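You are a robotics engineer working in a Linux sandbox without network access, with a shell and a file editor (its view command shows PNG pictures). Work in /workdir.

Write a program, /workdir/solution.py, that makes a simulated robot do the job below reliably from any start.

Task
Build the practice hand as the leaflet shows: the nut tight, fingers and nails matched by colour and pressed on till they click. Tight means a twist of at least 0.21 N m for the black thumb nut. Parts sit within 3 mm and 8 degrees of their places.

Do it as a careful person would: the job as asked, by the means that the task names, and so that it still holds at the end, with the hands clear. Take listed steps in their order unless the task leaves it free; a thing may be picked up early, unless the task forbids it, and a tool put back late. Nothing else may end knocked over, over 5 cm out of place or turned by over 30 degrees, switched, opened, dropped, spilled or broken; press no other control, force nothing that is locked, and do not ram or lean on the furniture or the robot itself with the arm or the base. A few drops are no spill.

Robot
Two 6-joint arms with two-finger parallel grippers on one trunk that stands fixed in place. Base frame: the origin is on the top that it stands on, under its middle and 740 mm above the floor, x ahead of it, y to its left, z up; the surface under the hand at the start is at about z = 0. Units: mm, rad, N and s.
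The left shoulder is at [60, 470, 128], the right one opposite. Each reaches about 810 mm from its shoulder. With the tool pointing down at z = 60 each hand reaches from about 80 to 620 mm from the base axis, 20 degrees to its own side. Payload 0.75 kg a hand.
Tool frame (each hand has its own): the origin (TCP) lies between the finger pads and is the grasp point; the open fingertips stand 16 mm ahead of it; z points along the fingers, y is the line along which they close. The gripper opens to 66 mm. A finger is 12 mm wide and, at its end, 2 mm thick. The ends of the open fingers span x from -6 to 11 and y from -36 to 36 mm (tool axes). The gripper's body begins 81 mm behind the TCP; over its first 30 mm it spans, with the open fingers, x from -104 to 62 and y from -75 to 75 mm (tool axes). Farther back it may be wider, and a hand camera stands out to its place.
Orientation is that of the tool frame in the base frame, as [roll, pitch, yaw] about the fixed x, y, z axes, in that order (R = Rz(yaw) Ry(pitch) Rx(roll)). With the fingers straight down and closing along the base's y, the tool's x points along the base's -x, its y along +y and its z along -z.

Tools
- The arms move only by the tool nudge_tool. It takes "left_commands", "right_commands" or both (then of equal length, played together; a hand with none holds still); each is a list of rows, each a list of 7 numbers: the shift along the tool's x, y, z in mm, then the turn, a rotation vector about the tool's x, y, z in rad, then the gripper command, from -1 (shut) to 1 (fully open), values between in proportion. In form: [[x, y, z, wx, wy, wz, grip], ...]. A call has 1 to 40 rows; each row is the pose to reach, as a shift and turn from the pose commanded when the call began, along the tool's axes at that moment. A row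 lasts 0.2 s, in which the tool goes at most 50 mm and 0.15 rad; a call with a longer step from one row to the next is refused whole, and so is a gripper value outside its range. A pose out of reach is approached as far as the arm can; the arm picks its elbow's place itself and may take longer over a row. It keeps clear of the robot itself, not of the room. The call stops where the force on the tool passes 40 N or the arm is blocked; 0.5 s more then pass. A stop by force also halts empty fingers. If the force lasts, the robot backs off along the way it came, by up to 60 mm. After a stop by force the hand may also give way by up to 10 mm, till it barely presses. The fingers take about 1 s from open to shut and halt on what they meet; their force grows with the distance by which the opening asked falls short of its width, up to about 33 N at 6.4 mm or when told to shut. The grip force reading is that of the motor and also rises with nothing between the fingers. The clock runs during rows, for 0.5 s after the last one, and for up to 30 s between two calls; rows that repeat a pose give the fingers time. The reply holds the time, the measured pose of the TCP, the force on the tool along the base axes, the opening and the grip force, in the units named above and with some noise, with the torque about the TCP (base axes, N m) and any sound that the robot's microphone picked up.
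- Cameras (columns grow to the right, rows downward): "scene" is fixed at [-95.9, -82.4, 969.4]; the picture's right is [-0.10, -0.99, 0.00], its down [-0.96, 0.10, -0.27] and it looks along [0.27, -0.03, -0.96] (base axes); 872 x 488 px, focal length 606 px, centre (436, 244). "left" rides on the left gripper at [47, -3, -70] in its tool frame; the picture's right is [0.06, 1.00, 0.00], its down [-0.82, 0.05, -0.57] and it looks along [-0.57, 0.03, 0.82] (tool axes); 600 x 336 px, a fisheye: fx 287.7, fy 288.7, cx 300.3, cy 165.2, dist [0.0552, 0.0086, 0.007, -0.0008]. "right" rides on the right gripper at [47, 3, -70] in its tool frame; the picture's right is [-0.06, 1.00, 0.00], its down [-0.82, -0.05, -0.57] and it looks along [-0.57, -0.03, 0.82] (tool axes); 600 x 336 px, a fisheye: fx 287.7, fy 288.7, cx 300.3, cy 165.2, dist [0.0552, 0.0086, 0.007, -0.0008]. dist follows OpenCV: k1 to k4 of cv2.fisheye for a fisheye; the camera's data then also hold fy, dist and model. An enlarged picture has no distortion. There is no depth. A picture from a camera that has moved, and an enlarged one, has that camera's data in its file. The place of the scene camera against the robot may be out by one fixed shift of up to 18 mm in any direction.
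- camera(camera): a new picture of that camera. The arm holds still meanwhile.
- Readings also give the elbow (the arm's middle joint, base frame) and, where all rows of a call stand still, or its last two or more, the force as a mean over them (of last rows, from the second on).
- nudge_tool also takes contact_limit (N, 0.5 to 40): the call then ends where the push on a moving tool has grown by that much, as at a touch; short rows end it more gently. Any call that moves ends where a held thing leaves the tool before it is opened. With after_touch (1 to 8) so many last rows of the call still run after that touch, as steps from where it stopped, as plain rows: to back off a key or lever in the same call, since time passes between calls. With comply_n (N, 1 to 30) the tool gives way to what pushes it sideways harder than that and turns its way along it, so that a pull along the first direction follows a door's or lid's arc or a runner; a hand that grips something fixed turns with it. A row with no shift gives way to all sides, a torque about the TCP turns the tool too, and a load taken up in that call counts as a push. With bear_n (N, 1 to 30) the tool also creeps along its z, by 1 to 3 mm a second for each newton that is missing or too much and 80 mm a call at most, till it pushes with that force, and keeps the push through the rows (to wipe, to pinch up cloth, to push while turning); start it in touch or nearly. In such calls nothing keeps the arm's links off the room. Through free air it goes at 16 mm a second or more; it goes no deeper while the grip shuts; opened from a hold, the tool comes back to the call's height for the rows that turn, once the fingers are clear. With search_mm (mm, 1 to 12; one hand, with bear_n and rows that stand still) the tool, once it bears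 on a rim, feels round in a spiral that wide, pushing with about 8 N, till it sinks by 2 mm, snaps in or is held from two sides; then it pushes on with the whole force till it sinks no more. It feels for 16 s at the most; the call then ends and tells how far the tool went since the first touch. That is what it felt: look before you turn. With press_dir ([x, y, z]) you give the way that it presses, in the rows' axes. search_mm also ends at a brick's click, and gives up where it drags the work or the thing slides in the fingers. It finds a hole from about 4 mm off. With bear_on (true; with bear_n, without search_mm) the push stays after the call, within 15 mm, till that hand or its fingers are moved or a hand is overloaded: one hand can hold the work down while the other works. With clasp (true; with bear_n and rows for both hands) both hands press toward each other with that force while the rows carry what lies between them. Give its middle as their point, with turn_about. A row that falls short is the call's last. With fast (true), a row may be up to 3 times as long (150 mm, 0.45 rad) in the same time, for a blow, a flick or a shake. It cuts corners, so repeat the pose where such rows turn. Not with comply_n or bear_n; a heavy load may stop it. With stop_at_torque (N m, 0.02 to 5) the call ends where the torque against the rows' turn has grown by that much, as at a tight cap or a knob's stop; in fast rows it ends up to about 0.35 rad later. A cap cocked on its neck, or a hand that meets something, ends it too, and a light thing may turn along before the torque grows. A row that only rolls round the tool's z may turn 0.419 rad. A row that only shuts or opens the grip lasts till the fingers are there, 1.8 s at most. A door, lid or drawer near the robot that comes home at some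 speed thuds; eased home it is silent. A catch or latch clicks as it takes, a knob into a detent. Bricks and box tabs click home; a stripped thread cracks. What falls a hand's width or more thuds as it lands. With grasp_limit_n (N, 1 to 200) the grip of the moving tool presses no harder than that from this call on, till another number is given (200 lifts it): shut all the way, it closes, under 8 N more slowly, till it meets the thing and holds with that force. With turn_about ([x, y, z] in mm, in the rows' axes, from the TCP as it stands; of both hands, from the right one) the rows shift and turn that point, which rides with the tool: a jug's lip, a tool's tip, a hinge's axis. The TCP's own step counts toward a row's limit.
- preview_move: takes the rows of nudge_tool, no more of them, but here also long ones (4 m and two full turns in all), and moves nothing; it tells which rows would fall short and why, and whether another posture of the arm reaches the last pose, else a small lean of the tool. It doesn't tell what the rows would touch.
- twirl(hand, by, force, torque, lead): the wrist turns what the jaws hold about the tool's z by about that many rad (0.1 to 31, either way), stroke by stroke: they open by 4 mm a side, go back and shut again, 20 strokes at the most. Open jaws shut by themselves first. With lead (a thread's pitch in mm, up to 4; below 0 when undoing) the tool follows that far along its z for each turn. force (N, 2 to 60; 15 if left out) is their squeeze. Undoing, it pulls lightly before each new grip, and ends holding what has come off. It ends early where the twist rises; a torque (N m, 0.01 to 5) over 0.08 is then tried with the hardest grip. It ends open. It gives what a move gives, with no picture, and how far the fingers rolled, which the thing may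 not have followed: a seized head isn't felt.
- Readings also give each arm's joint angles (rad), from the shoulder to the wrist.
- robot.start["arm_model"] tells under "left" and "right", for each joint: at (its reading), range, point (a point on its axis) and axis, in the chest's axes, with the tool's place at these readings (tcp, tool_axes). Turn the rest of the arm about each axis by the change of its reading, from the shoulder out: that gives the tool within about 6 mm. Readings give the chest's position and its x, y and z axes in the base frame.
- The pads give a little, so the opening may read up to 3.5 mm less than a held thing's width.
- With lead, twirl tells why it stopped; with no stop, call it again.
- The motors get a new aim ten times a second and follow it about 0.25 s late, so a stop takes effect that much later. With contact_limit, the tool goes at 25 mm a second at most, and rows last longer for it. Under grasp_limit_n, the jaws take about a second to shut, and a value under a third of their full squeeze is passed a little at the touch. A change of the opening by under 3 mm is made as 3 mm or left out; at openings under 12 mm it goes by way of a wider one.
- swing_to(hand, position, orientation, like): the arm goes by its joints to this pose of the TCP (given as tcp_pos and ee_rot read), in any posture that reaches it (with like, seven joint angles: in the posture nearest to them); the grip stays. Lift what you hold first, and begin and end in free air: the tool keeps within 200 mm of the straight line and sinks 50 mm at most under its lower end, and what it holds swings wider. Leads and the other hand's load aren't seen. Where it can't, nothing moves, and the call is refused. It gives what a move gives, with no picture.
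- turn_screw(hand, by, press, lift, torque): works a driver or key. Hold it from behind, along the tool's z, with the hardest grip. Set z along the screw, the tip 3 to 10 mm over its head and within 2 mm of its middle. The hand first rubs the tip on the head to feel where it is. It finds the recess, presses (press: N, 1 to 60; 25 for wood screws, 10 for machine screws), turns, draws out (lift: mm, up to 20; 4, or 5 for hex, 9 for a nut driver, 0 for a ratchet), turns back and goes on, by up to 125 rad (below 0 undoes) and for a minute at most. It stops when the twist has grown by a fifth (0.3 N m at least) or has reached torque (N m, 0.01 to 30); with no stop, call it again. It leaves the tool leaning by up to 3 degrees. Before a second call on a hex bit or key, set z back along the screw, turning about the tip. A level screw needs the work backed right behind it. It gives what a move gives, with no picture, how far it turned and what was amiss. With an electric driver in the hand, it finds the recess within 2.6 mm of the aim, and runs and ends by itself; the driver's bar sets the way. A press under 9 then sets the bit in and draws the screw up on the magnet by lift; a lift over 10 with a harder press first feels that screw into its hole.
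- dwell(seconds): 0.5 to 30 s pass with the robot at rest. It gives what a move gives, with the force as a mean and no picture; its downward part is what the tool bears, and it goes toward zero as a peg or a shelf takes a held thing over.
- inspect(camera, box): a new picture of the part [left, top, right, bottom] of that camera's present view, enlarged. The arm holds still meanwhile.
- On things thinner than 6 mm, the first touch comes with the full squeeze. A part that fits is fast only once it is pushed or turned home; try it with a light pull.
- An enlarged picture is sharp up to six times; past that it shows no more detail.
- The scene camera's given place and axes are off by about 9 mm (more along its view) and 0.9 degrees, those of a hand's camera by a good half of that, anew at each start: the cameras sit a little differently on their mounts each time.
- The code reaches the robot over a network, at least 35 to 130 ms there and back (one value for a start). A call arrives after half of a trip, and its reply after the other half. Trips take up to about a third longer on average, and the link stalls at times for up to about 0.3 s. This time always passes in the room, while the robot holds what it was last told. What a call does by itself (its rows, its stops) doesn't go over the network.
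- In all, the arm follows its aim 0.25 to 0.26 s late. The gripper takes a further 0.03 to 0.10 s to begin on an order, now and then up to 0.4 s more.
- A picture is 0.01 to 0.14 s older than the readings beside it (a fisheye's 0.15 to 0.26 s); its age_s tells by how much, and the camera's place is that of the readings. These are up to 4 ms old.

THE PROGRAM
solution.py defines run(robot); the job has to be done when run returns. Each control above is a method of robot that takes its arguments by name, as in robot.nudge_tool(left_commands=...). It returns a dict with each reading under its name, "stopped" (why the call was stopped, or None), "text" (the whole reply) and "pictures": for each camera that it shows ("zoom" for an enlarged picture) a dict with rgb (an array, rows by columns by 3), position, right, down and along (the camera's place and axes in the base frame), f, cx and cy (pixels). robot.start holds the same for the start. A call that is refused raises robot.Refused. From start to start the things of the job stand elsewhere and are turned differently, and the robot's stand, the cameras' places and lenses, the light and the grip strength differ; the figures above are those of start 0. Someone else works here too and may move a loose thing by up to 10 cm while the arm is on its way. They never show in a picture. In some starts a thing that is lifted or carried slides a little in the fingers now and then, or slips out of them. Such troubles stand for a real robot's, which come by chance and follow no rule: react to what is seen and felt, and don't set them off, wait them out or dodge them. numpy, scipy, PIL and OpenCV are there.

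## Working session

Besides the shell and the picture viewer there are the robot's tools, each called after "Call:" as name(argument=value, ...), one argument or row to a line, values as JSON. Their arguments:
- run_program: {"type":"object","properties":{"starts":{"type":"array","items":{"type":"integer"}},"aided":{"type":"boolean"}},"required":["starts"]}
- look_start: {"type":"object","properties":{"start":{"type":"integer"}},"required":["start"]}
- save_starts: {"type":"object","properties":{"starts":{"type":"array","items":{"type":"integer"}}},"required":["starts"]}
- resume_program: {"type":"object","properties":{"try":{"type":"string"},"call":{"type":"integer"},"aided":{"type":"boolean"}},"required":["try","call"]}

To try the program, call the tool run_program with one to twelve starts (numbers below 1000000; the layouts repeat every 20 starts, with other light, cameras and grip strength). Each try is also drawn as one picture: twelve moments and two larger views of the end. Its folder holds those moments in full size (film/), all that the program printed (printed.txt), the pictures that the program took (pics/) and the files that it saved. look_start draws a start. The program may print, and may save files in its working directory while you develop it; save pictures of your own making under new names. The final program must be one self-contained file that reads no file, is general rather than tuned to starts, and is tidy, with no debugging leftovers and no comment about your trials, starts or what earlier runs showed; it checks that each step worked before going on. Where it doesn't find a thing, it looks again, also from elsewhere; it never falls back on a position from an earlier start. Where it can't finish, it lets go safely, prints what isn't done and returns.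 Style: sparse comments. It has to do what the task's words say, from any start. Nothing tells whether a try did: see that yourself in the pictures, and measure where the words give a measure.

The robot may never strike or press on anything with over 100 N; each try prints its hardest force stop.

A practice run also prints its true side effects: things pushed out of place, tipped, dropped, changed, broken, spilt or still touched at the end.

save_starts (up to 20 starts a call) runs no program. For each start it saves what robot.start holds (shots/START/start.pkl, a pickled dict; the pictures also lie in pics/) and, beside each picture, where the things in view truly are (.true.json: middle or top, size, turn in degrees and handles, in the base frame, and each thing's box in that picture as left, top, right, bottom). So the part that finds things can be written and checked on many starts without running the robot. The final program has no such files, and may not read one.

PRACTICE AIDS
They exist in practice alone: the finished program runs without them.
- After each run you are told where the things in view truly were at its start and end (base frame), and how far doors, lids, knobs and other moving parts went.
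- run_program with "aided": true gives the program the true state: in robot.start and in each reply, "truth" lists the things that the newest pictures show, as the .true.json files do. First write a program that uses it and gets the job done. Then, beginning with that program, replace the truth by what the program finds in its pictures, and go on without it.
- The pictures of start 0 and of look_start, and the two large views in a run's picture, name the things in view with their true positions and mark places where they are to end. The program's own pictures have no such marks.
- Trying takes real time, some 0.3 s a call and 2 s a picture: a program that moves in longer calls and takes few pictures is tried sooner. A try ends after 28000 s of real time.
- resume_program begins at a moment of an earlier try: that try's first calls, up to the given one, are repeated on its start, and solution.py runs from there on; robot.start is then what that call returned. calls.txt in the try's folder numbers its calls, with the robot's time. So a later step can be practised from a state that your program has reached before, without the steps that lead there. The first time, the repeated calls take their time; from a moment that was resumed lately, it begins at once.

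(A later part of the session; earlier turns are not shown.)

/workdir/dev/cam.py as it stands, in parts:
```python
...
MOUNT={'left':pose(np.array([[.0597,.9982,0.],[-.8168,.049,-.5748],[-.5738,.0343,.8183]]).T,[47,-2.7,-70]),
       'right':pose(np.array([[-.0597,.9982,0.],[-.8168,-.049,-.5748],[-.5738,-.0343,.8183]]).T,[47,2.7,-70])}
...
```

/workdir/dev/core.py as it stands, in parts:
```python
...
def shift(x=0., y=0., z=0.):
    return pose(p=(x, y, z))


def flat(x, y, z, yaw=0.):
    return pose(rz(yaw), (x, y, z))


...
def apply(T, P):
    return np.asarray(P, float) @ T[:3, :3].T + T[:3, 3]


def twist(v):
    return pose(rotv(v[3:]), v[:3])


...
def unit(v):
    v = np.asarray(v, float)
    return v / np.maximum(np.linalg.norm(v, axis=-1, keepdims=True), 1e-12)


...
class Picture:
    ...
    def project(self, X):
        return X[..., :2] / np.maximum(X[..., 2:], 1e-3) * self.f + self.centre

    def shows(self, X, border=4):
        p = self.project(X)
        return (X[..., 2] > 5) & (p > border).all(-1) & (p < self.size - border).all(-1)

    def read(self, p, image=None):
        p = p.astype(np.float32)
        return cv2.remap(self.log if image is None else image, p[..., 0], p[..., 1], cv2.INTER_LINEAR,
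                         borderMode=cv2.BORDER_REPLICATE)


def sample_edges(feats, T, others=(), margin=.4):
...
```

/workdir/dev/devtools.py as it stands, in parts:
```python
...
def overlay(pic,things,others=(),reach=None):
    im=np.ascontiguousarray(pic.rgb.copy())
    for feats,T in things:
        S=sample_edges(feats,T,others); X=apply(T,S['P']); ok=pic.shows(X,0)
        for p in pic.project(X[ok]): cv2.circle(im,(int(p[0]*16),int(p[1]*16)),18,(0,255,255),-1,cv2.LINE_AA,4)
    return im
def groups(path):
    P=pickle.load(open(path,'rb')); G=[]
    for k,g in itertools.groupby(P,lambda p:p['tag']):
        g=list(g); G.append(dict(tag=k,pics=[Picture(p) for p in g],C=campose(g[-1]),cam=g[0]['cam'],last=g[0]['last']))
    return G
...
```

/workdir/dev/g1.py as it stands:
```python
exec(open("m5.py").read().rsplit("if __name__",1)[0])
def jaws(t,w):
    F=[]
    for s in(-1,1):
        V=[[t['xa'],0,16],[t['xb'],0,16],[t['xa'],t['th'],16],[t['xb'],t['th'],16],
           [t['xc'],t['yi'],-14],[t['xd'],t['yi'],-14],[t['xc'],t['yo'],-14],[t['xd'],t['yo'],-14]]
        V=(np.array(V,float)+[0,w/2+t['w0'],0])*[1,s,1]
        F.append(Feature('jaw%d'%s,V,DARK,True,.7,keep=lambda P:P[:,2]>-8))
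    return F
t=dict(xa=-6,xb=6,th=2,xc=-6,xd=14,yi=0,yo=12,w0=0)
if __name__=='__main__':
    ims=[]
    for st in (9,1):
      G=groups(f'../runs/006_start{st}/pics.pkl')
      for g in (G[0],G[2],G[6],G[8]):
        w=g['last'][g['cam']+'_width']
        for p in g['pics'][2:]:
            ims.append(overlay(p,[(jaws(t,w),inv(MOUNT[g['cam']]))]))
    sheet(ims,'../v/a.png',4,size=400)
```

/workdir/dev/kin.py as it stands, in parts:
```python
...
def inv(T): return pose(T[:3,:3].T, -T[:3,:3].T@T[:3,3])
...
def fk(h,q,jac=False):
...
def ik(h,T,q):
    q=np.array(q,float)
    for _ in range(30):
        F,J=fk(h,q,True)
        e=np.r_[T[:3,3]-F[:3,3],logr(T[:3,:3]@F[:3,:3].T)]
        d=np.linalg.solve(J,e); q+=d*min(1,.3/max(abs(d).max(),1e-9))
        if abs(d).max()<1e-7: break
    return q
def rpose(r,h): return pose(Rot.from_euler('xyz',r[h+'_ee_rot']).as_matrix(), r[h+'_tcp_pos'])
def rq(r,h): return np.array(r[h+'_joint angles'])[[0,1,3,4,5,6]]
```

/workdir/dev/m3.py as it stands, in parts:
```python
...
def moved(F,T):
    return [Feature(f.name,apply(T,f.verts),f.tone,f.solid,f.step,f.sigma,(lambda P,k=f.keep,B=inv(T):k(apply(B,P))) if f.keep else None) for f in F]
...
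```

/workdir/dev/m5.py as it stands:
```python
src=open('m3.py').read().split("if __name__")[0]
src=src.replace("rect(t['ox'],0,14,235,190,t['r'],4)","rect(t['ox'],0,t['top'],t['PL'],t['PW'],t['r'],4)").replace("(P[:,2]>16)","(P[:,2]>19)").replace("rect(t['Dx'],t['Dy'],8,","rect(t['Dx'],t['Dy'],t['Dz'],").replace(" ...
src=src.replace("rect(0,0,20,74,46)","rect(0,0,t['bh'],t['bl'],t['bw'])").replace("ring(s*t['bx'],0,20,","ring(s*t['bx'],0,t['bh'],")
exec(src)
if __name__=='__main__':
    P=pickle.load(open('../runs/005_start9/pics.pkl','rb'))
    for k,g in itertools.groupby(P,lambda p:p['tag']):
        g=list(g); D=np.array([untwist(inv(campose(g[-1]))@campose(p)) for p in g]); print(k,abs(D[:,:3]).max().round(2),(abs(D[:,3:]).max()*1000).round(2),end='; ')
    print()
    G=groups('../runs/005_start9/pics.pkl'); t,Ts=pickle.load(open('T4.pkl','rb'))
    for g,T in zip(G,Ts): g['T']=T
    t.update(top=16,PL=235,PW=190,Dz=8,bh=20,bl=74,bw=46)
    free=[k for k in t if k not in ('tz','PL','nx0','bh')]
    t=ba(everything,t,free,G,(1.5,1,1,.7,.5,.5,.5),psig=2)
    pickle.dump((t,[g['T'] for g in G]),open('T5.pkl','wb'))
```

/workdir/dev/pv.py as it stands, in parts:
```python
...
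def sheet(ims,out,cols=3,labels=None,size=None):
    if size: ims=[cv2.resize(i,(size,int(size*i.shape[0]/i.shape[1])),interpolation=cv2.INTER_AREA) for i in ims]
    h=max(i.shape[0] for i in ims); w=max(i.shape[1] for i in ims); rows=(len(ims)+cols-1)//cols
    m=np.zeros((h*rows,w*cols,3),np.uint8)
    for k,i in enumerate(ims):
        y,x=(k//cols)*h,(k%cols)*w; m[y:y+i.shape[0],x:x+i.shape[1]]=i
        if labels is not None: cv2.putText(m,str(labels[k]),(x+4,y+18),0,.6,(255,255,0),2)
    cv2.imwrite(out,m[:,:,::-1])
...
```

View /workdir/v/a.png

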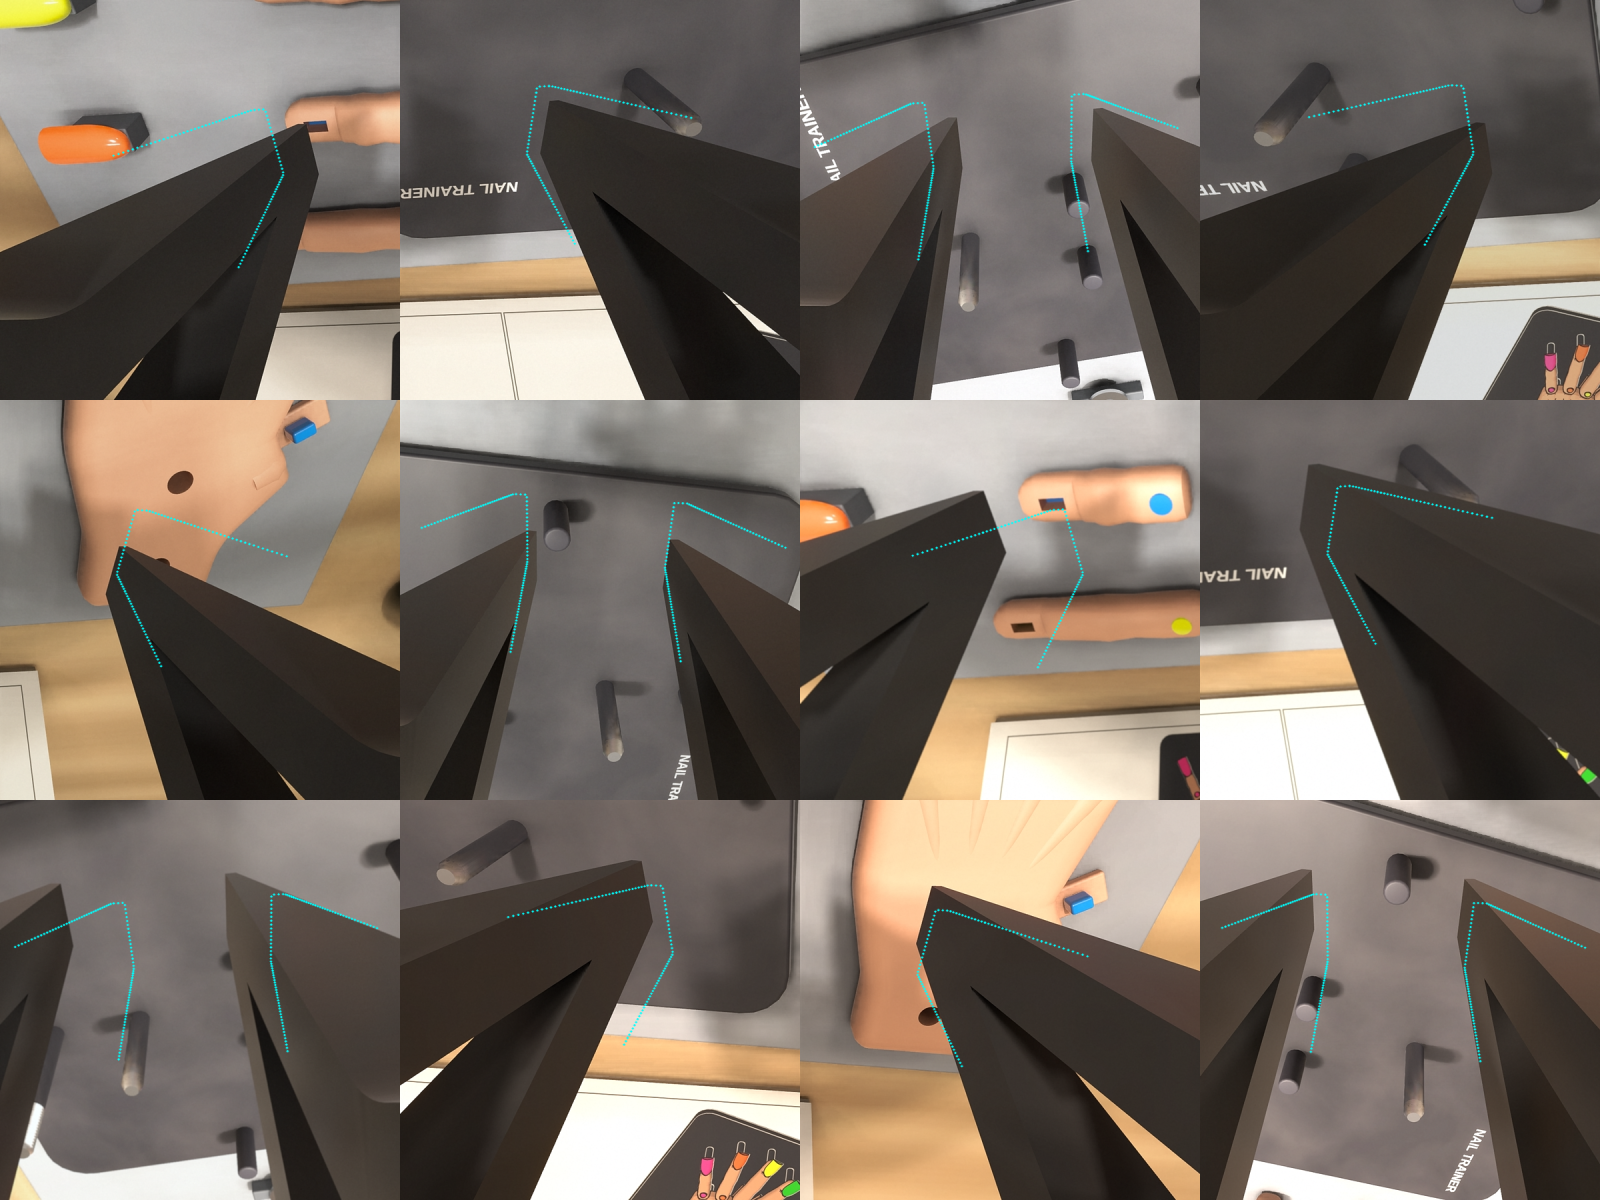

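```bash
cd /workdir/dev; cat > g2.py <<'E'
exec(open("g1.py").read().rsplit("if __name__",1)[0])
t.update(xa=-5,xb=5,th=1.5,xc=-10,xd=10)
V=[];keys=[]
for st in (9,1,7):
    G=groups(f'../runs/006_start{st}/pics.pkl')
    for h in ('right','left'):
        gs=[g for g in G if g['tag'][:-1]==h]
        best=(-1e9,None)
        g=gs[2]; pic=g['pics'][2]; F=jaws(t,g['last'][h+'_width']); B=inv(MOUNT[h]); S=sample_edges(F,B)
        for a,b,c in itertools.product(np.arange(-12,12.1,.5),np.arange(-12,12.1,.5),(-8,-4,0,4,8)):
            T=shift(a,b,c)@B; p=pic.project(apply(T,S['P'])); tt=unit(pic.project(apply(T,S['P']+S['along']))-p); o=np.c_[tt[:,1],-tt[:,0]]
            v=(pic.read((p+6*o)[None])[0]-pic.read((p-6*o)[None])[0]).mean(1); s=np.clip(v,-.3,.3).sum()
            if s>best[0]: best=(s,(a,b,c))
        k=f'{h}{st}'; keys.append(k); print(k,best)
        for n,x in enumerate(list(best[1])+[0,0,0]): t[k+'_%d'%n]=x
        for g in gs: V.append(dict(pics=g['pics'][2:],T=np.eye(4),arg=(k,h,g['last'][h+'_width'])))
def mount(t,k,h): return twist(np.array([t[k+'_%d'%n] for n in range(6)])*[1,1,1,DEG/10,DEG/10,DEG/10])@inv(MOUNT[h])
def build(t,a): return moved(jaws(t,a[2]),mount(t,a[0],a[1]))
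cams=[k+'_%d'%n for k in keys for n in range(3)]
t=ba(build,t,cams+['xc','xd','yo'],V,(2,2,1.5,1),fixcam=True)
t=ba(build,t,cams+['xa','th','xc','xd','yi','yo','w0'],V,(1,.7,.5,.4),fixcam=True)
t=ba(build,t,cams+[k+'_%d'%n for k in keys for n in range(3,6)]+['xa','th','xc','xd','yi','yo','w0'],V,(.5,.4,.3,.3),fixcam=True,psig=2)
pickle.dump(t,open('G2.pkl','wb'))
sheet([overlay(p,[(build(t,v['arg']),np.eye(4))]) for v in V[::4] for p in v['pics']][:12],'../v/a.png',4,size=400)
E
time python3 g2.py
```

```text
right9 (np.float32(39.384056), (np.float64(4.0), np.float64(0.0), 4))
left9 (np.float32(41.428967), (np.float64(0.5), np.float64(4.0), 4))
right1 (np.float32(32.45415), (np.float64(-8.0), np.float64(-3.5), -8))
left1 (np.float32(36.83411), (np.float64(-1.5), np.float64(-4.0), -8))
right7 (np.float32(30.149265), (np.float64(2.0), np.float64(-5.0), -8))
left7 (np.float32(35.40934), (np.float64(-6.0), np.float64(2.5), 4))
right9_0=4.47 right9_1=0.36 right9_2=6.23 left9_0=0.41 left9_1=3.85 left9_2=8.30 right1_0=-7.65 right1_1=-1.69 right1_2=-11.05 left1_0=-1.70 left1_1=-3.81 left1_2=-3.98 right7_0=1.94 right7_1=-4.20 right7_2=-7.35 left7_0=-6.21 left7_1=2.59 left7_2=8.42 xc=-9.61 xd=11.96 yo=12.51(±0.11)
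jaw-1:1931/2756,0.15 jaw1:2074/2877,0.13
right9_0=4.46 right9_1=0.42 right9_2=5.97 left9_0=0.47 left9_1=3.95 left9_2=8.18 right1_0=-7.74 right1_1=-1.76 right1_2=-11.32 left1_0=-1.69 left1_1=-3.86 left1_2=-4.36 right7_0=1.89 right7_1=-4.25 right7_2=-7.70 left7_0=-6.25 left7_1=2.67 left7_2=8.30 xa=-5.06 th=1.57 xc=-15.98(±0.09) xd=10.62 yi=3.09 yo=15.72(±0.14) w0=-0.10
jaw-1:2485/2734,0.06 jaw1:2657/2846,0.06
right9_0=4.57(±0.12) right9_1=0.04(±0.17) right9_2=6.03 left9_0=0.60(±0.12) left9_1=3.93(±0.17) left9_2=8.29 right1_0=-7.72(±0.12) right1_1=-1.13(±0.17) right1_2=-11.26 left1_0=-1.97(±0.10) left1_1=-3.65(±0.17) left1_2=-4.31 right7_0=2.06(±0.11) right7_1=-4.44(±0.17) right7_2=-7.66 left7_0=-6.89(±0.12) left7_1=2.58(±0.17) left7_2=8.34 right9_3=-2.53(±1.03) right9_4=-0.76(±0.66) right9_5=-2.56(±0.21) left9_3=0.01(±1.06) left9_4=-0.58(±0.67) left9_5=2.99(±0.21) right1_3=3.89(±1.04) right1_4=-0.10(±0.66) right1_5=0.36(±0.23) left1_3=1.12(±1.01) left1_4=1.52(±0.59) left1_5=-0.92(±0.20) right7_3=-1.15(±1.04) right7_4=-0.60(±0.62) right7_5=3.87(±0.21) left7_3=-0.45(±1.06) left7_4=3.50(±0.70) left7_5=-2.53(±0.21) xa=-5.05 th=1.56 xc=-15.84(±0.10) xd=10.97 yi=3.06 yo=15.13(±0.14) w0=-0.09
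jaw-1:2605/2624,0.03 jaw1:2755/2791,0.03
real	0m10.239s
user	0m11.680s
sys	0m0.476s
```

View /workdir/v/a.png

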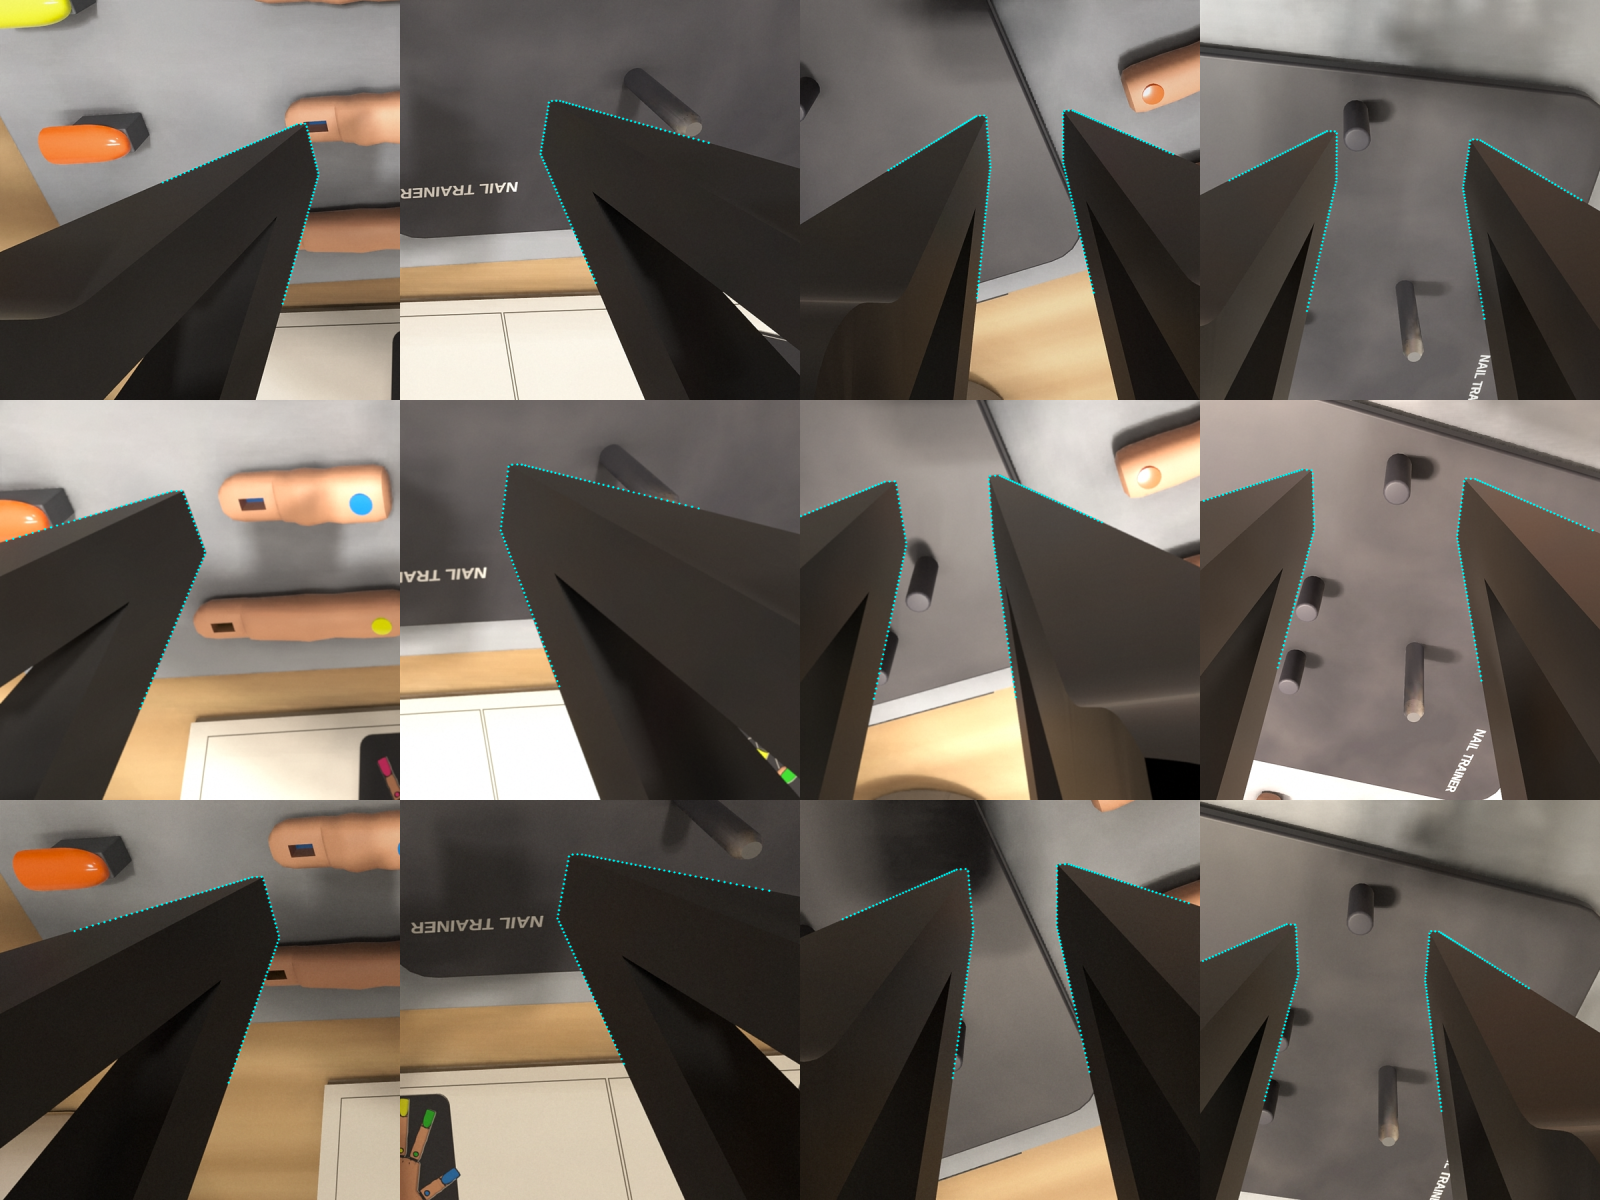

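```bash
cd /workdir/dev; cat > an3.py <<'E'
import pickle,sys
exec(open('kin.py').read())
np.set_printoptions(precision=2,suppress=True,linewidth=200)
for run in ('007_start9','004_start9','005_start9','006_start1','006_start7'):
  try: L=pickle.load(open(f'../runs/{run}/log.pkl','rb'))
  except: continue
  for h in ('right','left'):
    D=[];cmd=None
    for r in L:
        if r.get('h')==h and 'cmd' in r: cmd=r['cmd']
        if 'reach' in r['text']: break
        if cmd is None or h+'_tcp_pos' not in r: continue
        if r.get('h',h)!=h: continue
        q=ik(h,rpose(r,h),rq(r,h)); qc=ik(h,cmd,q); T,J=fk(h,q,True)
        tau=J.T@np.r_[np.array(r[h+'_force'])/1000,r[h+'_torque']]
        D.append(np.r_[(qc-q)*1000,tau,q])
    if len(D)<5: continue
    D=np.array(D); print(run,h,len(D))
    for j in range(6):
        A=np.c_[D[:,6+j],np.ones(len(D))]; x=np.linalg.lstsq(A,D[:,j],rcond=None)[0]
        print('  ',j,'mrad/Nm, off',x,'res',np.std(A@x-D[:,j]).round(2),'d range',D[:,j].min().round(1),D[:,j].max().round(1),'tau',D[:,6+j].min().round(2),D[:,6+j].max().round(2))
print(L[1]['text'])
E
python3 an3.py
```

```text
007_start9 right 129
   0 mrad/Nm, off [-2.04 -0.58] res 1.19 d range -3.7 2.9 tau -0.83 0.82
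   1 mrad/Nm, off [  0.18 -13.35] res 8.13 d range -24.2 1.1 tau -2.34 2.46
   2 mrad/Nm, off [-2.5  -6.08] res 2.59 d range -20.1 3.9 tau -3.14 4.81
   3 mrad/Nm, off [0.96 1.7 ] res 0.73 d range -0.3 3.3 tau -0.34 0.4
   4 mrad/Nm, off [1.55 0.37] res 3.04 d range -6.1 10.8 tau -1.84 3.12
   5 mrad/Nm, off [-57.75  -0.21] res 1.88 d range -5.6 4.5 tau -0.08 0.07
004_start9 right 170
   0 mrad/Nm, off [-1.27 -0.18] res 1.35 d range -6.0 2.9 tau -0.57 0.64
   1 mrad/Nm, off [ -2.76 -16.73] res 7.32 d range -46.4 -1.4 tau -1.97 2.23
   2 mrad/Nm, off [-0.69 -5.08] res 3.06 d range -14.5 5.3 tau -3.38 4.61
   3 mrad/Nm, off [-5.66  0.65] res 2.09 d range -5.8 9.2 tau -0.33 0.3
   4 mrad/Nm, off [-1.43  0.41] res 3.31 d range -10.2 15.0 tau -2.35 3.1
   5 mrad/Nm, off [-37.94  -0.55] res 3.03 d range -8.4 11.6 tau -0.1 0.07
004_start9 left 170
   0 mrad/Nm, off [-1.26  0.21] res 1.75 d range -5.5 7.3 tau -0.65 0.53
   1 mrad/Nm, off [ -5.02 -11.98] res 5.61 d range -36.1 0.6 tau -2.0 1.73
   2 mrad/Nm, off [-1.11 -4.62] res 2.4 d range -17.6 3.9 tau -3.5 4.39
   3 mrad/Nm, off [-5.65 -1.04] res 2.16 d range -9.4 8.9 tau -0.35 0.41
   4 mrad/Nm, off [-1.79  0.79] res 3.21 d range -10.2 13.0 tau -2.13 2.1
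   5 mrad/Nm, off [-24.2   -0.42] res 3.1 d range -9.0 10.0 tau -0.08 0.11
005_start9 right 24
   0 mrad/Nm, off [-7.13 -3.35] res 4.11 d range -13.8 3.7 tau -0.56 0.62
   1 mrad/Nm, off [ 17.57 -15.54] res 9.72 d range -32.5 9.2 tau -0.39 1.57
   2 mrad/Nm, off [-2.16 -1.58] res 3.17 d range -14.9 14.1 tau -4.42 4.75
   3 mrad/Nm, off [-2.82  8.54] res 2.33 d range 4.4 13.2 tau -0.37 0.39
   4 mrad/Nm, off [1.26 1.  ] res 3.79 d range -6.8 9.4 tau -2.83 3.05
   5 mrad/Nm, off [-116.96   -4.46] res 4.95 d range -17.5 7.0 tau -0.08 0.07
005_start9 left 13
   0 mrad/Nm, off [-3.53 -8.37] res 0.95 d range -9.6 -5.4 tau -0.39 0.09
   1 mrad/Nm, off [13.64 -8.64] res 3.03 d range -15.7 -0.4 tau -0.42 0.41
   2 mrad/Nm, off [-2.66 -3.91] res 1.44 d range -3.7 8.9 tau -3.69 -0.17
   3 mrad/Nm, off [1.68 4.35] res 0.51 d range 3.8 5.5 tau -0.25 0.1
   4 mrad/Nm, off [-0.96 -2.37] res 0.63 d range -3.1 0.5 tau -2.37 -0.36
   5 mrad/Nm, off [-0.97 -4.83] res 0.82 d range -6.2 -3.8 tau -0.06 0.0
006_start1 right 10
   0 mrad/Nm, off [-4.3  -2.38] res 1.22 d range -3.4 0.9 tau -0.31 0.3
   1 mrad/Nm, off [4.86 3.18] res 1.72 d range 1.1 8.3 tau -0.5 0.64
   2 mrad/Nm, off [-2.09 -1.08] res 2.12 d range -11.2 -1.3 tau -0.3 3.52
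   3 mrad/Nm, off [2.45 9.99] res 1.62 d range 6.6 12.3 tau -0.13 0.15
   4 mrad/Nm, off [-2.34  0.48] res 1.49 d range -7.2 -0.7 tau 0.21 2.36
   5 mrad/Nm, off [-123.96   -5.4 ] res 2.62 d range -13.0 -0.2 tau -0.03 0.04
006_start1 left 6
   0 mrad/Nm, off [ 4.51 19.99] res 2.75 d range 14.2 23.0 tau -0.06 0.53
   1 mrad/Nm, off [ 9.28 -8.13] res 1.13 d range -9.1 -3.2 tau -0.04 0.62
   2 mrad/Nm, off [-2.   -7.57] res 0.79 d range -5.8 -0.1 tau -3.51 -0.63
   3 mrad/Nm, off [  0.83 -15.28] res 0.77 d range -16.9 -14.4 tau -0.05 0.4
   4 mrad/Nm, off [-1.56  4.46] res 0.19 d range 5.6 8.0 tau -2.23 -0.74
   5 mrad/Nm, off [21.47 20.11] res 1.15 d range 18.4 22.1 tau -0.0 0.05
006_start7 right 10
   0 mrad/Nm, off [-2.06 -1.46] res 1.12 d range -3.7 0.3 tau -0.3 0.64
   1 mrad/Nm, off [ 0.09 -6.08] res 0.49 d range -7.1 -5.2 tau -1.03 0.52
   2 mrad/Nm, off [1.36 3.84] res 3.46 d range -0.7 10.8 tau -2.21 3.38
   3 mrad/Nm, off [1.32 9.84] res 1.57 d range 6.4 11.6 tau -0.2 0.25
   4 mrad/Nm, off [-3.77 -4.82] res 3.05 d range -16.2 -0.5 tau -1.03 2.31
   5 mrad/Nm, off [10.11 -7.24] res 3.63 d range -9.9 0.3 tau -0.03 0.04
006_start7 left 6
   0 mrad/Nm, off [-6.03  7.24] res 1.41 d range 5.9 10.3 tau -0.19 0.05
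   1 mrad/Nm, off [ 18.2  -23.57] res 3.0 d range -26.0 -15.0 tau 0.11 0.44
   2 mrad/Nm, off [-3.53  2.66] res 0.88 d range 7.2 17.3 tau -3.86 -1.1
   3 mrad/Nm, off [0.85 1.65] res 0.12 d range 1.3 1.7 tau -0.22 -0.02
   4 mrad/Nm, off [4.67 4.44] res 0.92 d range -6.3 0.4 tau -2.08 -0.79
   5 mrad/Nm, off [5.9  7.35] res 1.23 d range 6.0 9.7 tau -0.06 -0.02
t: 5.2
left_tcp_pos: [304.5, 401.3, 218.1]
left_ee_rot: [3.137, -0.01, -3.14]
left_force: [8.9, -1.5, 3.4]
left_mean force: [9.85, -1.65, 4.18]
left_torque: [0.09, 0.25, -0.06]
left_width: 66.0
left_grasp_force: 0.1
left_joint angles: [0.276, -0.339, 0.0, 1.951, -0.002, 1.541, 0.278]
left_elbow: [18.0, 482.1, 430.9]
right_tcp_pos: [244.1, -150.8, 151.1]
right_ee_rot: [-3.129, 0.0, -3.14]
right_force: [-4.4, -9.0, -1.2]
right_mean force: [-4.91, -9.24, -1.83]
right_torque: [-0.21, 0.26, -0.01]
right_width: 66.0
right_grasp_force: 0.1
right_joint angles: [1.051, 0.066, 0.0, 1.749, -0.005, 1.337, 1.051]
right_elbow: [98.9, -401.1, 423.0]
right joints allow a turn about the tool's z of: [1.92, -4.014]
chest position: [-0.2, 0.0, 127.8]
chest axes: [[1.0, 0.0, 0.0], [0.0, 1.0, 0.0], [0.0, 0.0, 1.0]]
```

```bash
cd /workdir/dev; cat > an4.py <<'E'
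import json,numpy as np
for s in range(20):
    th={t['name']:t for t in json.load(open(f'../shots/{s}/pics/000_scene.true.json'))['things']}
    p=th['black trainer plate']; a=np.radians(p['yaw']+90); x,y=p['centre'][0]+84.5*np.cos(a),p['centre'][1]+84.5*np.sin(a)
    R=lambda x,y,z,sg:np.sqrt((x-60)**2+(y-sg*470)**2+(z+72)**2)
    g=lambda n:(lambda t:f"{t['centre'][0]:.0f},{t['centre'][1]:.0f},{t['centre'][2]:.0f} a{t['yaw']+90:.0f} t{t['tilt']}")(th[n]) if n in th else '-'
    print(s,f'stud {x:.0f},{y:.0f} L{R(x,y,100,1):.0f} R{R(x,y,100,-1):.0f}','| blk',g('pink wrist block'),'| palm',g('practice palm'),'| nut',g('black thumb nut'),'| wsh',g('wrist washer'),'| idx',g('index finger'))
E
python3 an4.py
```

```text
0 stud 318,-40 L597 R530 | blk 42,184,10 a86 t0 | palm 301,205,19 a14 t0 | nut 165,95,16 a0 t0 | wsh 235,95,17 a0 t0 | idx 131,-205,16 a114 t0
1 stud 329,-47 L608 R530 | blk 135,216,18 a-14 t0 | palm 294,172,19 a-1 t0 | nut 180,90,16 a-1 t0 | wsh 250,89,17 a-1 t0 | idx 140,-209,16 a113 t0
2 stud 319,-37 L595 R534 | blk 113,193,18 a266 t0 | palm 269,180,19 a3 t0 | nut 186,88,16 a11 t0 | wsh 231,94,17 a3 t0 | idx 115,-199,16 a219 t0
3 stud 318,-40 L597 R530 | blk 84,178,17 a216 t9 | palm 277,180,19 a0 t0 | nut 165,95,16 a0 t0 | wsh 235,95,17 a0 t0 | idx 131,-205,16 a114 t0
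4 stud 322,-44 L602 R529 | blk 163,169,18 a87 t0 | palm 285,207,19 a195 t0 | nut 103,82,16 a-63 t0 | wsh 239,90,17 a1 t0 | idx 92,-208,13 a-80 t18
5 stud 316,-40 L596 R529 | blk 99,229,18 a125 t0 | palm 278,180,19 a0 t0 | nut 85,91,10 a119 t35 | wsh 235,95,17 a0 t0 | idx 88,-199,14 a-81 t21
6 stud 320,-40 L598 R531 | blk 92,230,17 a-41 t9 | palm 320,198,19 a267 t0 | nut 169,95,16 a0 t0 | wsh 239,95,17 a0 t0 | idx 135,-205,16 a114 t0
7 stud 318,-40 L597 R530 | blk 117,233,18 a7 t0 | palm 274,190,19 a190 t0 | nut 150,91,16 a-59 t0 | wsh 235,95,17 a0 t0 | idx 113,-222,16 a-87 t0
8 stud 324,-57 L615 R519 | blk 35,208,10 a213 t0 | palm 296,199,19 a153 t0 | nut 136,82,16 a229 t0 | wsh 244,79,17 a-1 t0 | idx 136,-220,16 a113 t0
9 stud 316,-41 L597 R528 | blk 110,251,18 a-65 t0 | palm 275,179,19 a0 t0 | nut 163,93,16 a0 t0 | wsh 233,94,17 a0 t0 | idx 131,-207,16 a114 t0
10 stud 316,10 L554 R571 | blk 78,287,16 a59 t9 | palm 277,230,19 a0 t0 | nut 149,136,16 a-79 t0 | wsh 235,145,17 a0 t0 | idx 102,-167,16 a137 t0
11 stud 323,-58 L614 R519 | blk 131,217,18 a167 t0 | palm 257,196,19 a86 t0 | nut 106,64,16 a-1 t0 | wsh 238,76,17 a1 t0 | idx 107,-211,16 a-4 t0
12 stud 329,-56 L615 R523 | blk 153,234,18 a42 t0 | palm 288,164,19 a1 t0 | nut 176,78,16 a1 t0 | wsh 246,78,17 a1 t0 | idx 146,-223,16 a115 t0
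13 stud 324,-56 L614 R520 | blk 54,176,10 a38 t0 | palm 287,165,19 a-1 t0 | nut 117,86,16 a-26 t0 | wsh 244,80,17 a-1 t0 | idx 137,-219,16 a113 t0
14 stud 325,-54 L612 R523 | blk 118,167,18 a-78 t0 | palm 323,165,19 a-2 t0 | nut 170,78,16 a1 t0 | wsh 240,80,17 a1 t0 | idx 117,-205,16 a192 t0
15 stud 328,-35 L597 R539 | blk 189,222,18 a-77 t0 | palm 312,200,19 a187 t0 | nut 175,99,16 a0 t0 | wsh 245,100,17 a0 t0 | idx 143,-201,16 a114 t0
16 stud 318,-40 L597 R530 | blk 76,157,15 a57 t8 | palm 277,180,19 a0 t0 | nut 165,95,16 a0 t0 | wsh 235,95,17 a0 t0 | idx 108,-206,16 a248 t0
17 stud 323,-40 L599 R533 | blk 86,243,16 a224 t9 | palm 307,209,19 a-2 t0 | nut 169,93,16 a1 t0 | wsh 239,94,17 a1 t0 | idx 140,-208,16 a115 t0
18 stud 328,-54 L613 R524 | blk 30,184,10 a57 t0 | palm 289,165,19 a0 t0 | nut 98,82,11 a180 t38 | wsh 246,81,17 a0 t0 | idx 101,-223,16 a194 t12
19 stud 343,-5 L580 R571 | blk 143,248,18 a214 t0 | palm 284,221,19 a1 t0 | nut 139,127,16 a244 t0 | wsh 242,136,17 a1 t0 | idx 142,-165,16 a115 t0
```

```bash
cd /workdir/dev; cat > r1.py <<'E'
exec(open("m5.py").read().rsplit("if __name__",1)[0])
G=groups('../runs/005_start9/pics.pkl'); t,Ts=pickle.load(open('T5.pkl','rb'))
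def rectify(pics,T,x0,x1,y0,y1,z,s):
    xs,ys=np.meshgrid(np.arange(x0,x1,1/s),np.arange(y1,y0,-1/s)); X=apply(T,np.stack([xs,ys,xs*0+z],-1)); im=np.zeros(xs.shape+(3,),np.uint8)
    for p in sorted(pics,key=lambda p:p.f):
        m=p.shows(X,0); im[m]=p.read(p.project(X),p.rgb)[m]
    for x in range(int(np.ceil(x0/10))*10,int(x1),10):
        for y in range(int(np.ceil(y0/10))*10,int(y1),10): cv2.circle(im,(int((x-x0)*s),int((y1-y)*s)),2 if x%50 or y%50 else 4,(0,0,255),-1)
    return im
if __name__=='__main__':
    P=flat(t['Px'],t['Py'],8,t['Pa']*DEG)
    for g,T in zip(G,Ts): print(g['tag'],len(g['pics']),inv(T@P)[:3,3])
    sheet([rectify(G[i]['pics'],Ts[i]@P,-130,35,-55,70,8,4.8) for i in (0,14,15,16,17,18)],'../v/a.png',2)
E
python3 r1.py
```

```text
scene 12 [-427.78 -243.7  1027.98]
plate0 3 [-214.13 -214.55  237.29]
plate1 3 [-147.74 -272.58  188.44]
plate2 3 [-124.96 -215.7   197.88]
plate3 3 [-134.96 -351.08  180.22]
plate4 3 [  -7.07 -285.32  217.57]
plate5 3 [-205.47 -149.07  197.91]
plate6 3 [-251.38 -231.85  148.69]
fin7 11 [-152.07 -420.71  196.42]
fin8 11 [-246.74 -411.    166.48]
fin9 11 [ -96.83 -426.11  176.82]
fin10 11 [ -93.94 -522.2   175.17]
fin11 11 [ -99.39 -379.7   180.21]
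fin12 11 [ -53.92 -385.97  186.99]
palm13 6 [-162.56   10.86  219.27]
palm14 6 [-219.55    1.34  172.35]
palm15 6 [-67.94 114.76 183.66]
palm16 6 [-112.14 -106.02  186.14]
palm17 6 [-22.54 -87.16 184.83]
palm18 6 [-19.42 -84.73 184.99]
```

View /workdir/v/a.png

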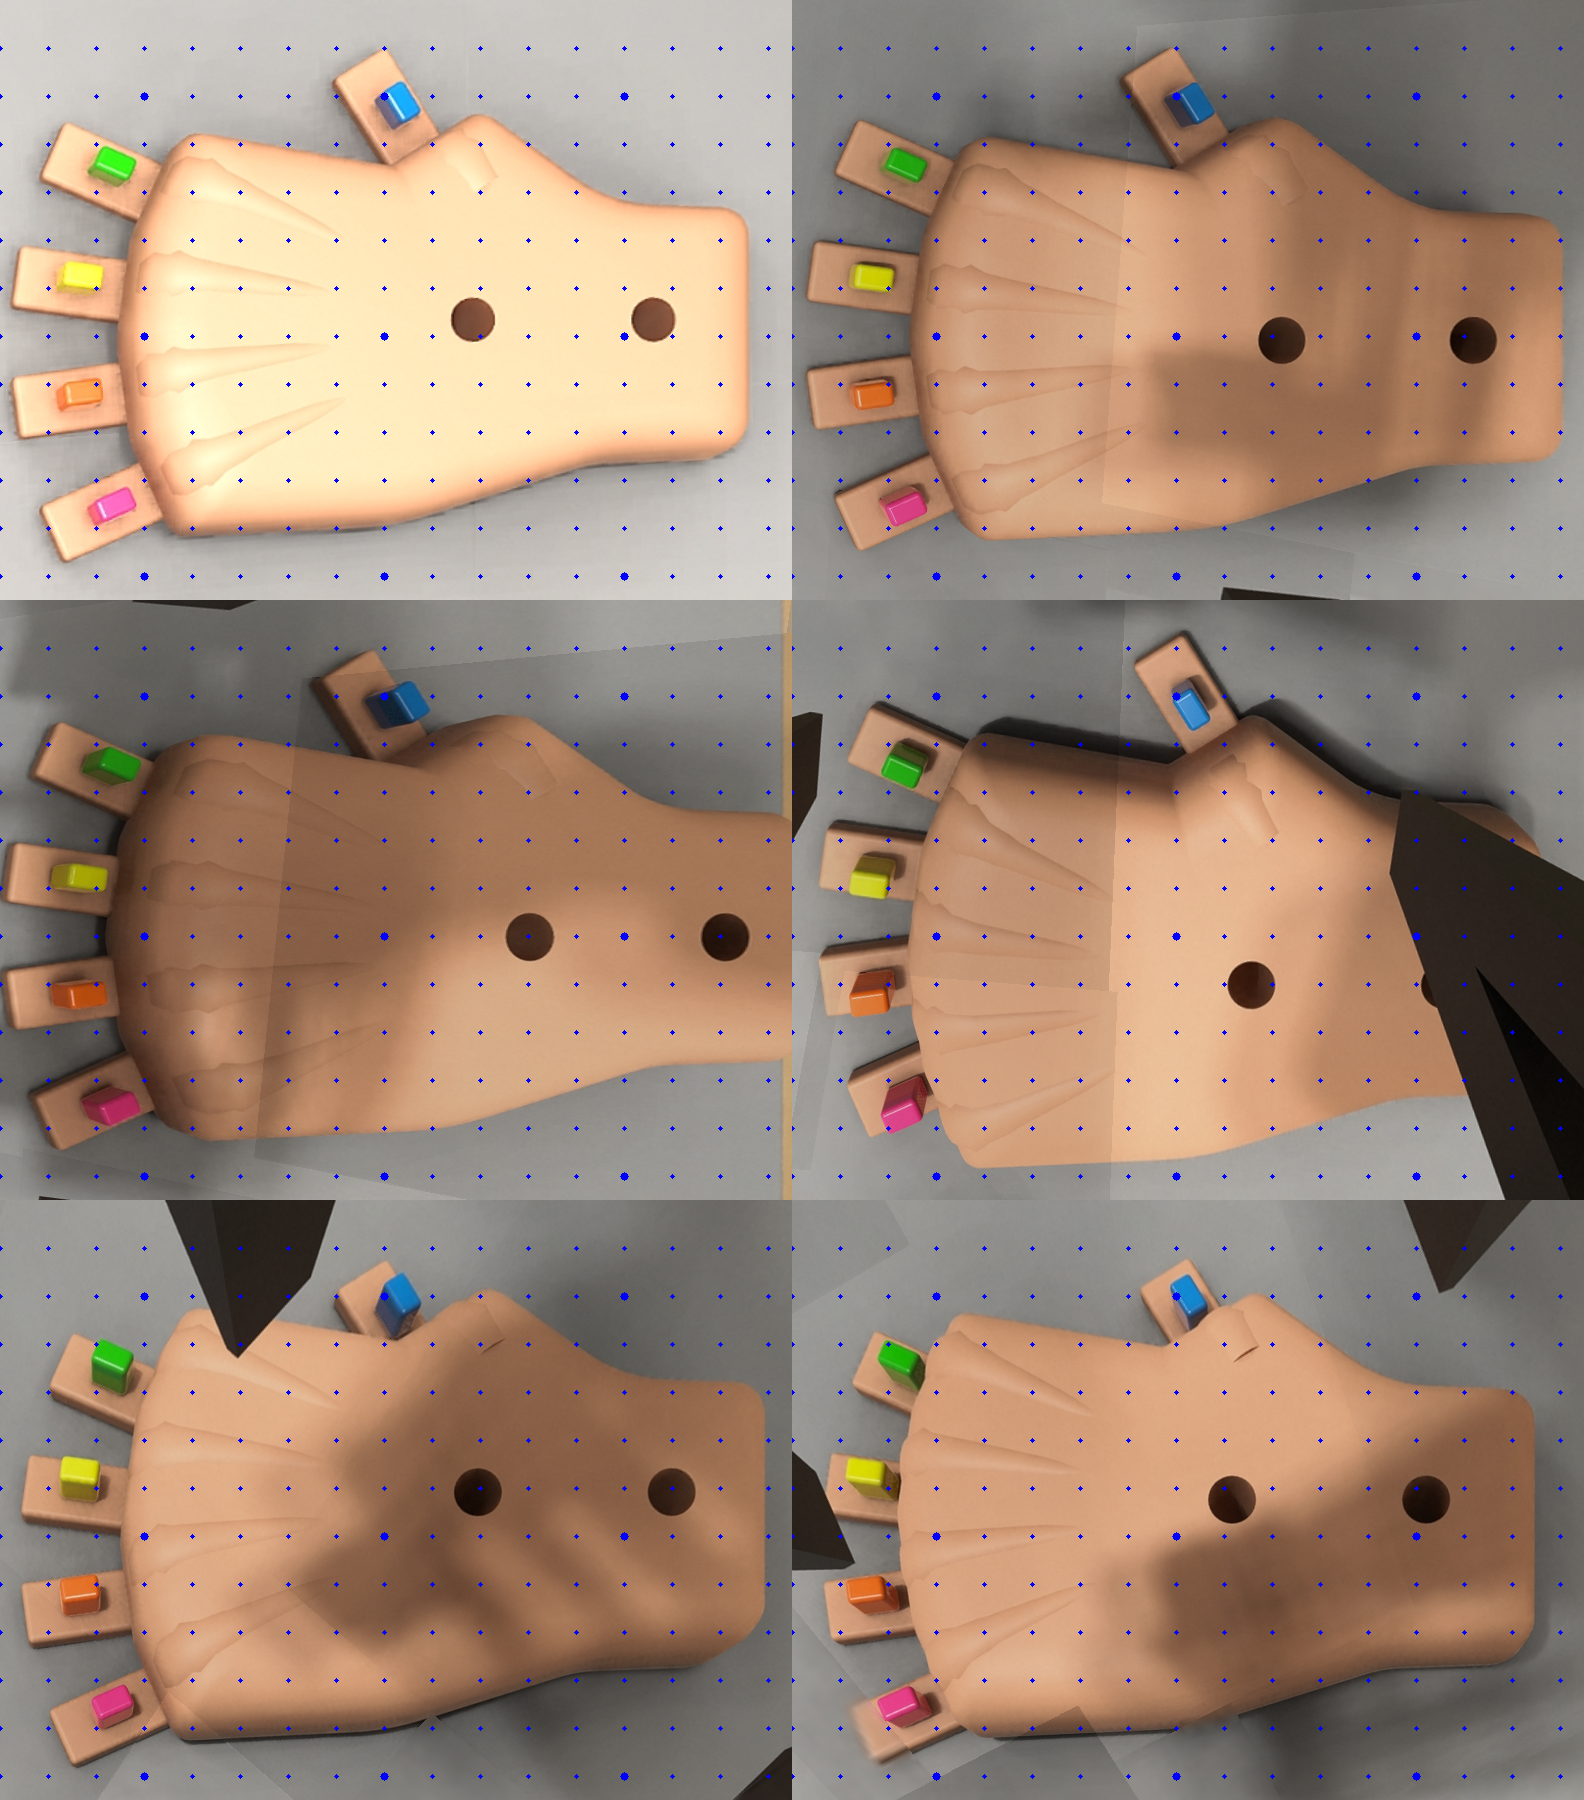

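```bash
cd /workdir/dev; cat > r2.py <<'E'
exec(open("r1.py").read().rsplit("if __name__",1)[0])
print({k:round(v,2) for k,v in t.items()})
ims=[]
for c in ('blue','green','pink'):
  for i in (0,9,11):
    P=flat(t['fx'+c],t['fy'+c],8,t['fa'+c]*DEG); ims.append(rectify(G[i]['pics'],Ts[i]@P,-15,72,-16,16,10,6))
for i in (0,14,15,16,17,18):
    ims.append(rectify(G[i]['pics'],Ts[i]@flat(-82,135,0),-85,45,-24,24,18,4))
sheet(ims,'../v/a.png',3)
E
python3 r2.py
```

```text
{'ox': np.float64(-84.64), 'r': np.float64(19.84), 'px': np.float64(-37.08), 'za': np.float64(37.6), 'zb': np.float64(41.6), 'dz': np.float64(17.13), 'dr': np.float64(3.95), 'sz': np.float64(12.37), 'sl': np.float64(8.39), 'sw': np.float64(4.36), 'sblue': np.float64(38.09), 'sgreen': np.float64(54.11), 'syellow': np.float64(63.17), 'sorange': np.float64(57.12), 'spink': np.float64(40.08), 'nL': np.float64(29.77), 'na': np.float64(13.25), 'nb': np.float64(7.96), 'ntap': np.float64(0.06), 'nz0': np.float64(0.65), 'nh': np.float64(6.48), 'nx0': np.float64(-10.12), 'np': np.float64(0.93), 'nq': np.float64(1.67), 'hz0': np.float64(22.36), 'hz1': np.float64(22.31), 'hr': np.float64(4.48), 'hx': np.float64(-37.11), 'gz': np.float64(11.04), 'gl': np.float64(7.44), 'gw': np.float64(4.52), 'tz': 4, 'bx': np.float64(18.52), 'br': np.float64(4.59), 'uz': np.float64(15.2), 'ur': np.float64(14.94), 'uh': np.float64(4.22), 'x0': np.float64(-86.24), 'y0': np.float64(20.06), 'x1': np.float64(-86.24), 'y1': np.float64(-19.99), 'x2': np.float64(-66.82), 'y2': np.float64(79.52), 'x3': np.float64(-155.16), 'y3': np.float64(57.03), 'x4': np.float64(-174.86), 'y4': np.float64(20.82), 'x5': np.float64(-168.93), 'y5': np.float64(-19.89), 'x6': np.float64(-142.42), 'y6': np.float64(-51.29), 'nwblue': np.float64(7.89), 'fxblue': np.float64(-30.23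), 'fyblue': np.float64(-138.18), 'fablue': np.float64(-89.97), 'qxblue': np.float64(-134.47), 'qyblue': np.float64(-255.27), 'qablue': np.float64(-89.64), 'nwgreen': np.float64(7.88), 'fxgreen': np.float64(-186.48), 'fygreen': np.float64(-138.1), 'fagreen': np.float64(-89.95), 'qxgreen': np.float64(21.75), 'qygreen': np.float64(-255.4), 'qagreen': np.float64(-90.1), 'nwyellow': np.float64(7.9), 'fxyellow': np.float64(21.99), 'fyyellow': np.float64(-138.18), 'fayellow': np.float64(-90.04), 'qxyellow': np.float64(-82.4), 'qyyellow': np.float64(-255.35), 'qayellow': np.float64(-89.86), 'nworange': np.float64(7.91), 'fxorange': np.float64(-134.33), 'fyorange': np.float64(-138.17), 'faorange': np.float64(-90.06), 'qxorange': np.float64(-30.36), 'qyorange': np.float64(-255.36), 'qaorange': np.float64(-89.97), 'nwpink': np.float64(7.93), 'fxpink': np.float64(-82.3), 'fypink': np.float64(-138.23), 'fapink': np.float64(-90.04), 'qxpink': np.float64(-186.49), 'qypink': np.float64(-255.26), 'qapink': np.float64(-89.85), 'gxblue': np.float64(-47.17), 'gyblue': np.float64(48.14), 'gablue': np.float64(121.76), 'gxgreen': np.float64(-106.73), 'gygreen': np.float64(35.43), 'gagreen': np.float64(155.7), 'gxyellow': np.float64(-113.47), 'gyyellow': np.float64(12.12), 'gayellow': np.float64(172.29), 'gxorange': np.float64(-113.49), 'gyorange': np.float64(-12.11), 'gaorange': np.float64(188.45), 'gxpink': np.float64(-106.78), 'gypink': np.float64(-35.44), 'gapink': np.float64(204.21), 'Px': np.float64(12.16), 'Py': np.float64(212.32), 'Pa': np.float64(0.0), 'Bx': np.float64(-204.22), 'By': np.float64(293.52), 'Ba': np.float64(114.47), 'Ux': np.float64(-152.22), 'Uy': np.float64(135.21), 'Ua': np.float64(-0.54), 'Dx': np.float64(-82.25), 'Dy': np.float64(-0.13), 'Da': np.float64(-0.02), 'DL':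 np.float64(600.52), 'DW': np.float64(280.07), 'top': np.float64(17.42), 'PL': 235, 'PW': np.float64(190.05), 'Dz': np.float64(7.52), 'bh': 20, 'bl': np.float64(73.73), 'bw': np.float64(45.84)}
```

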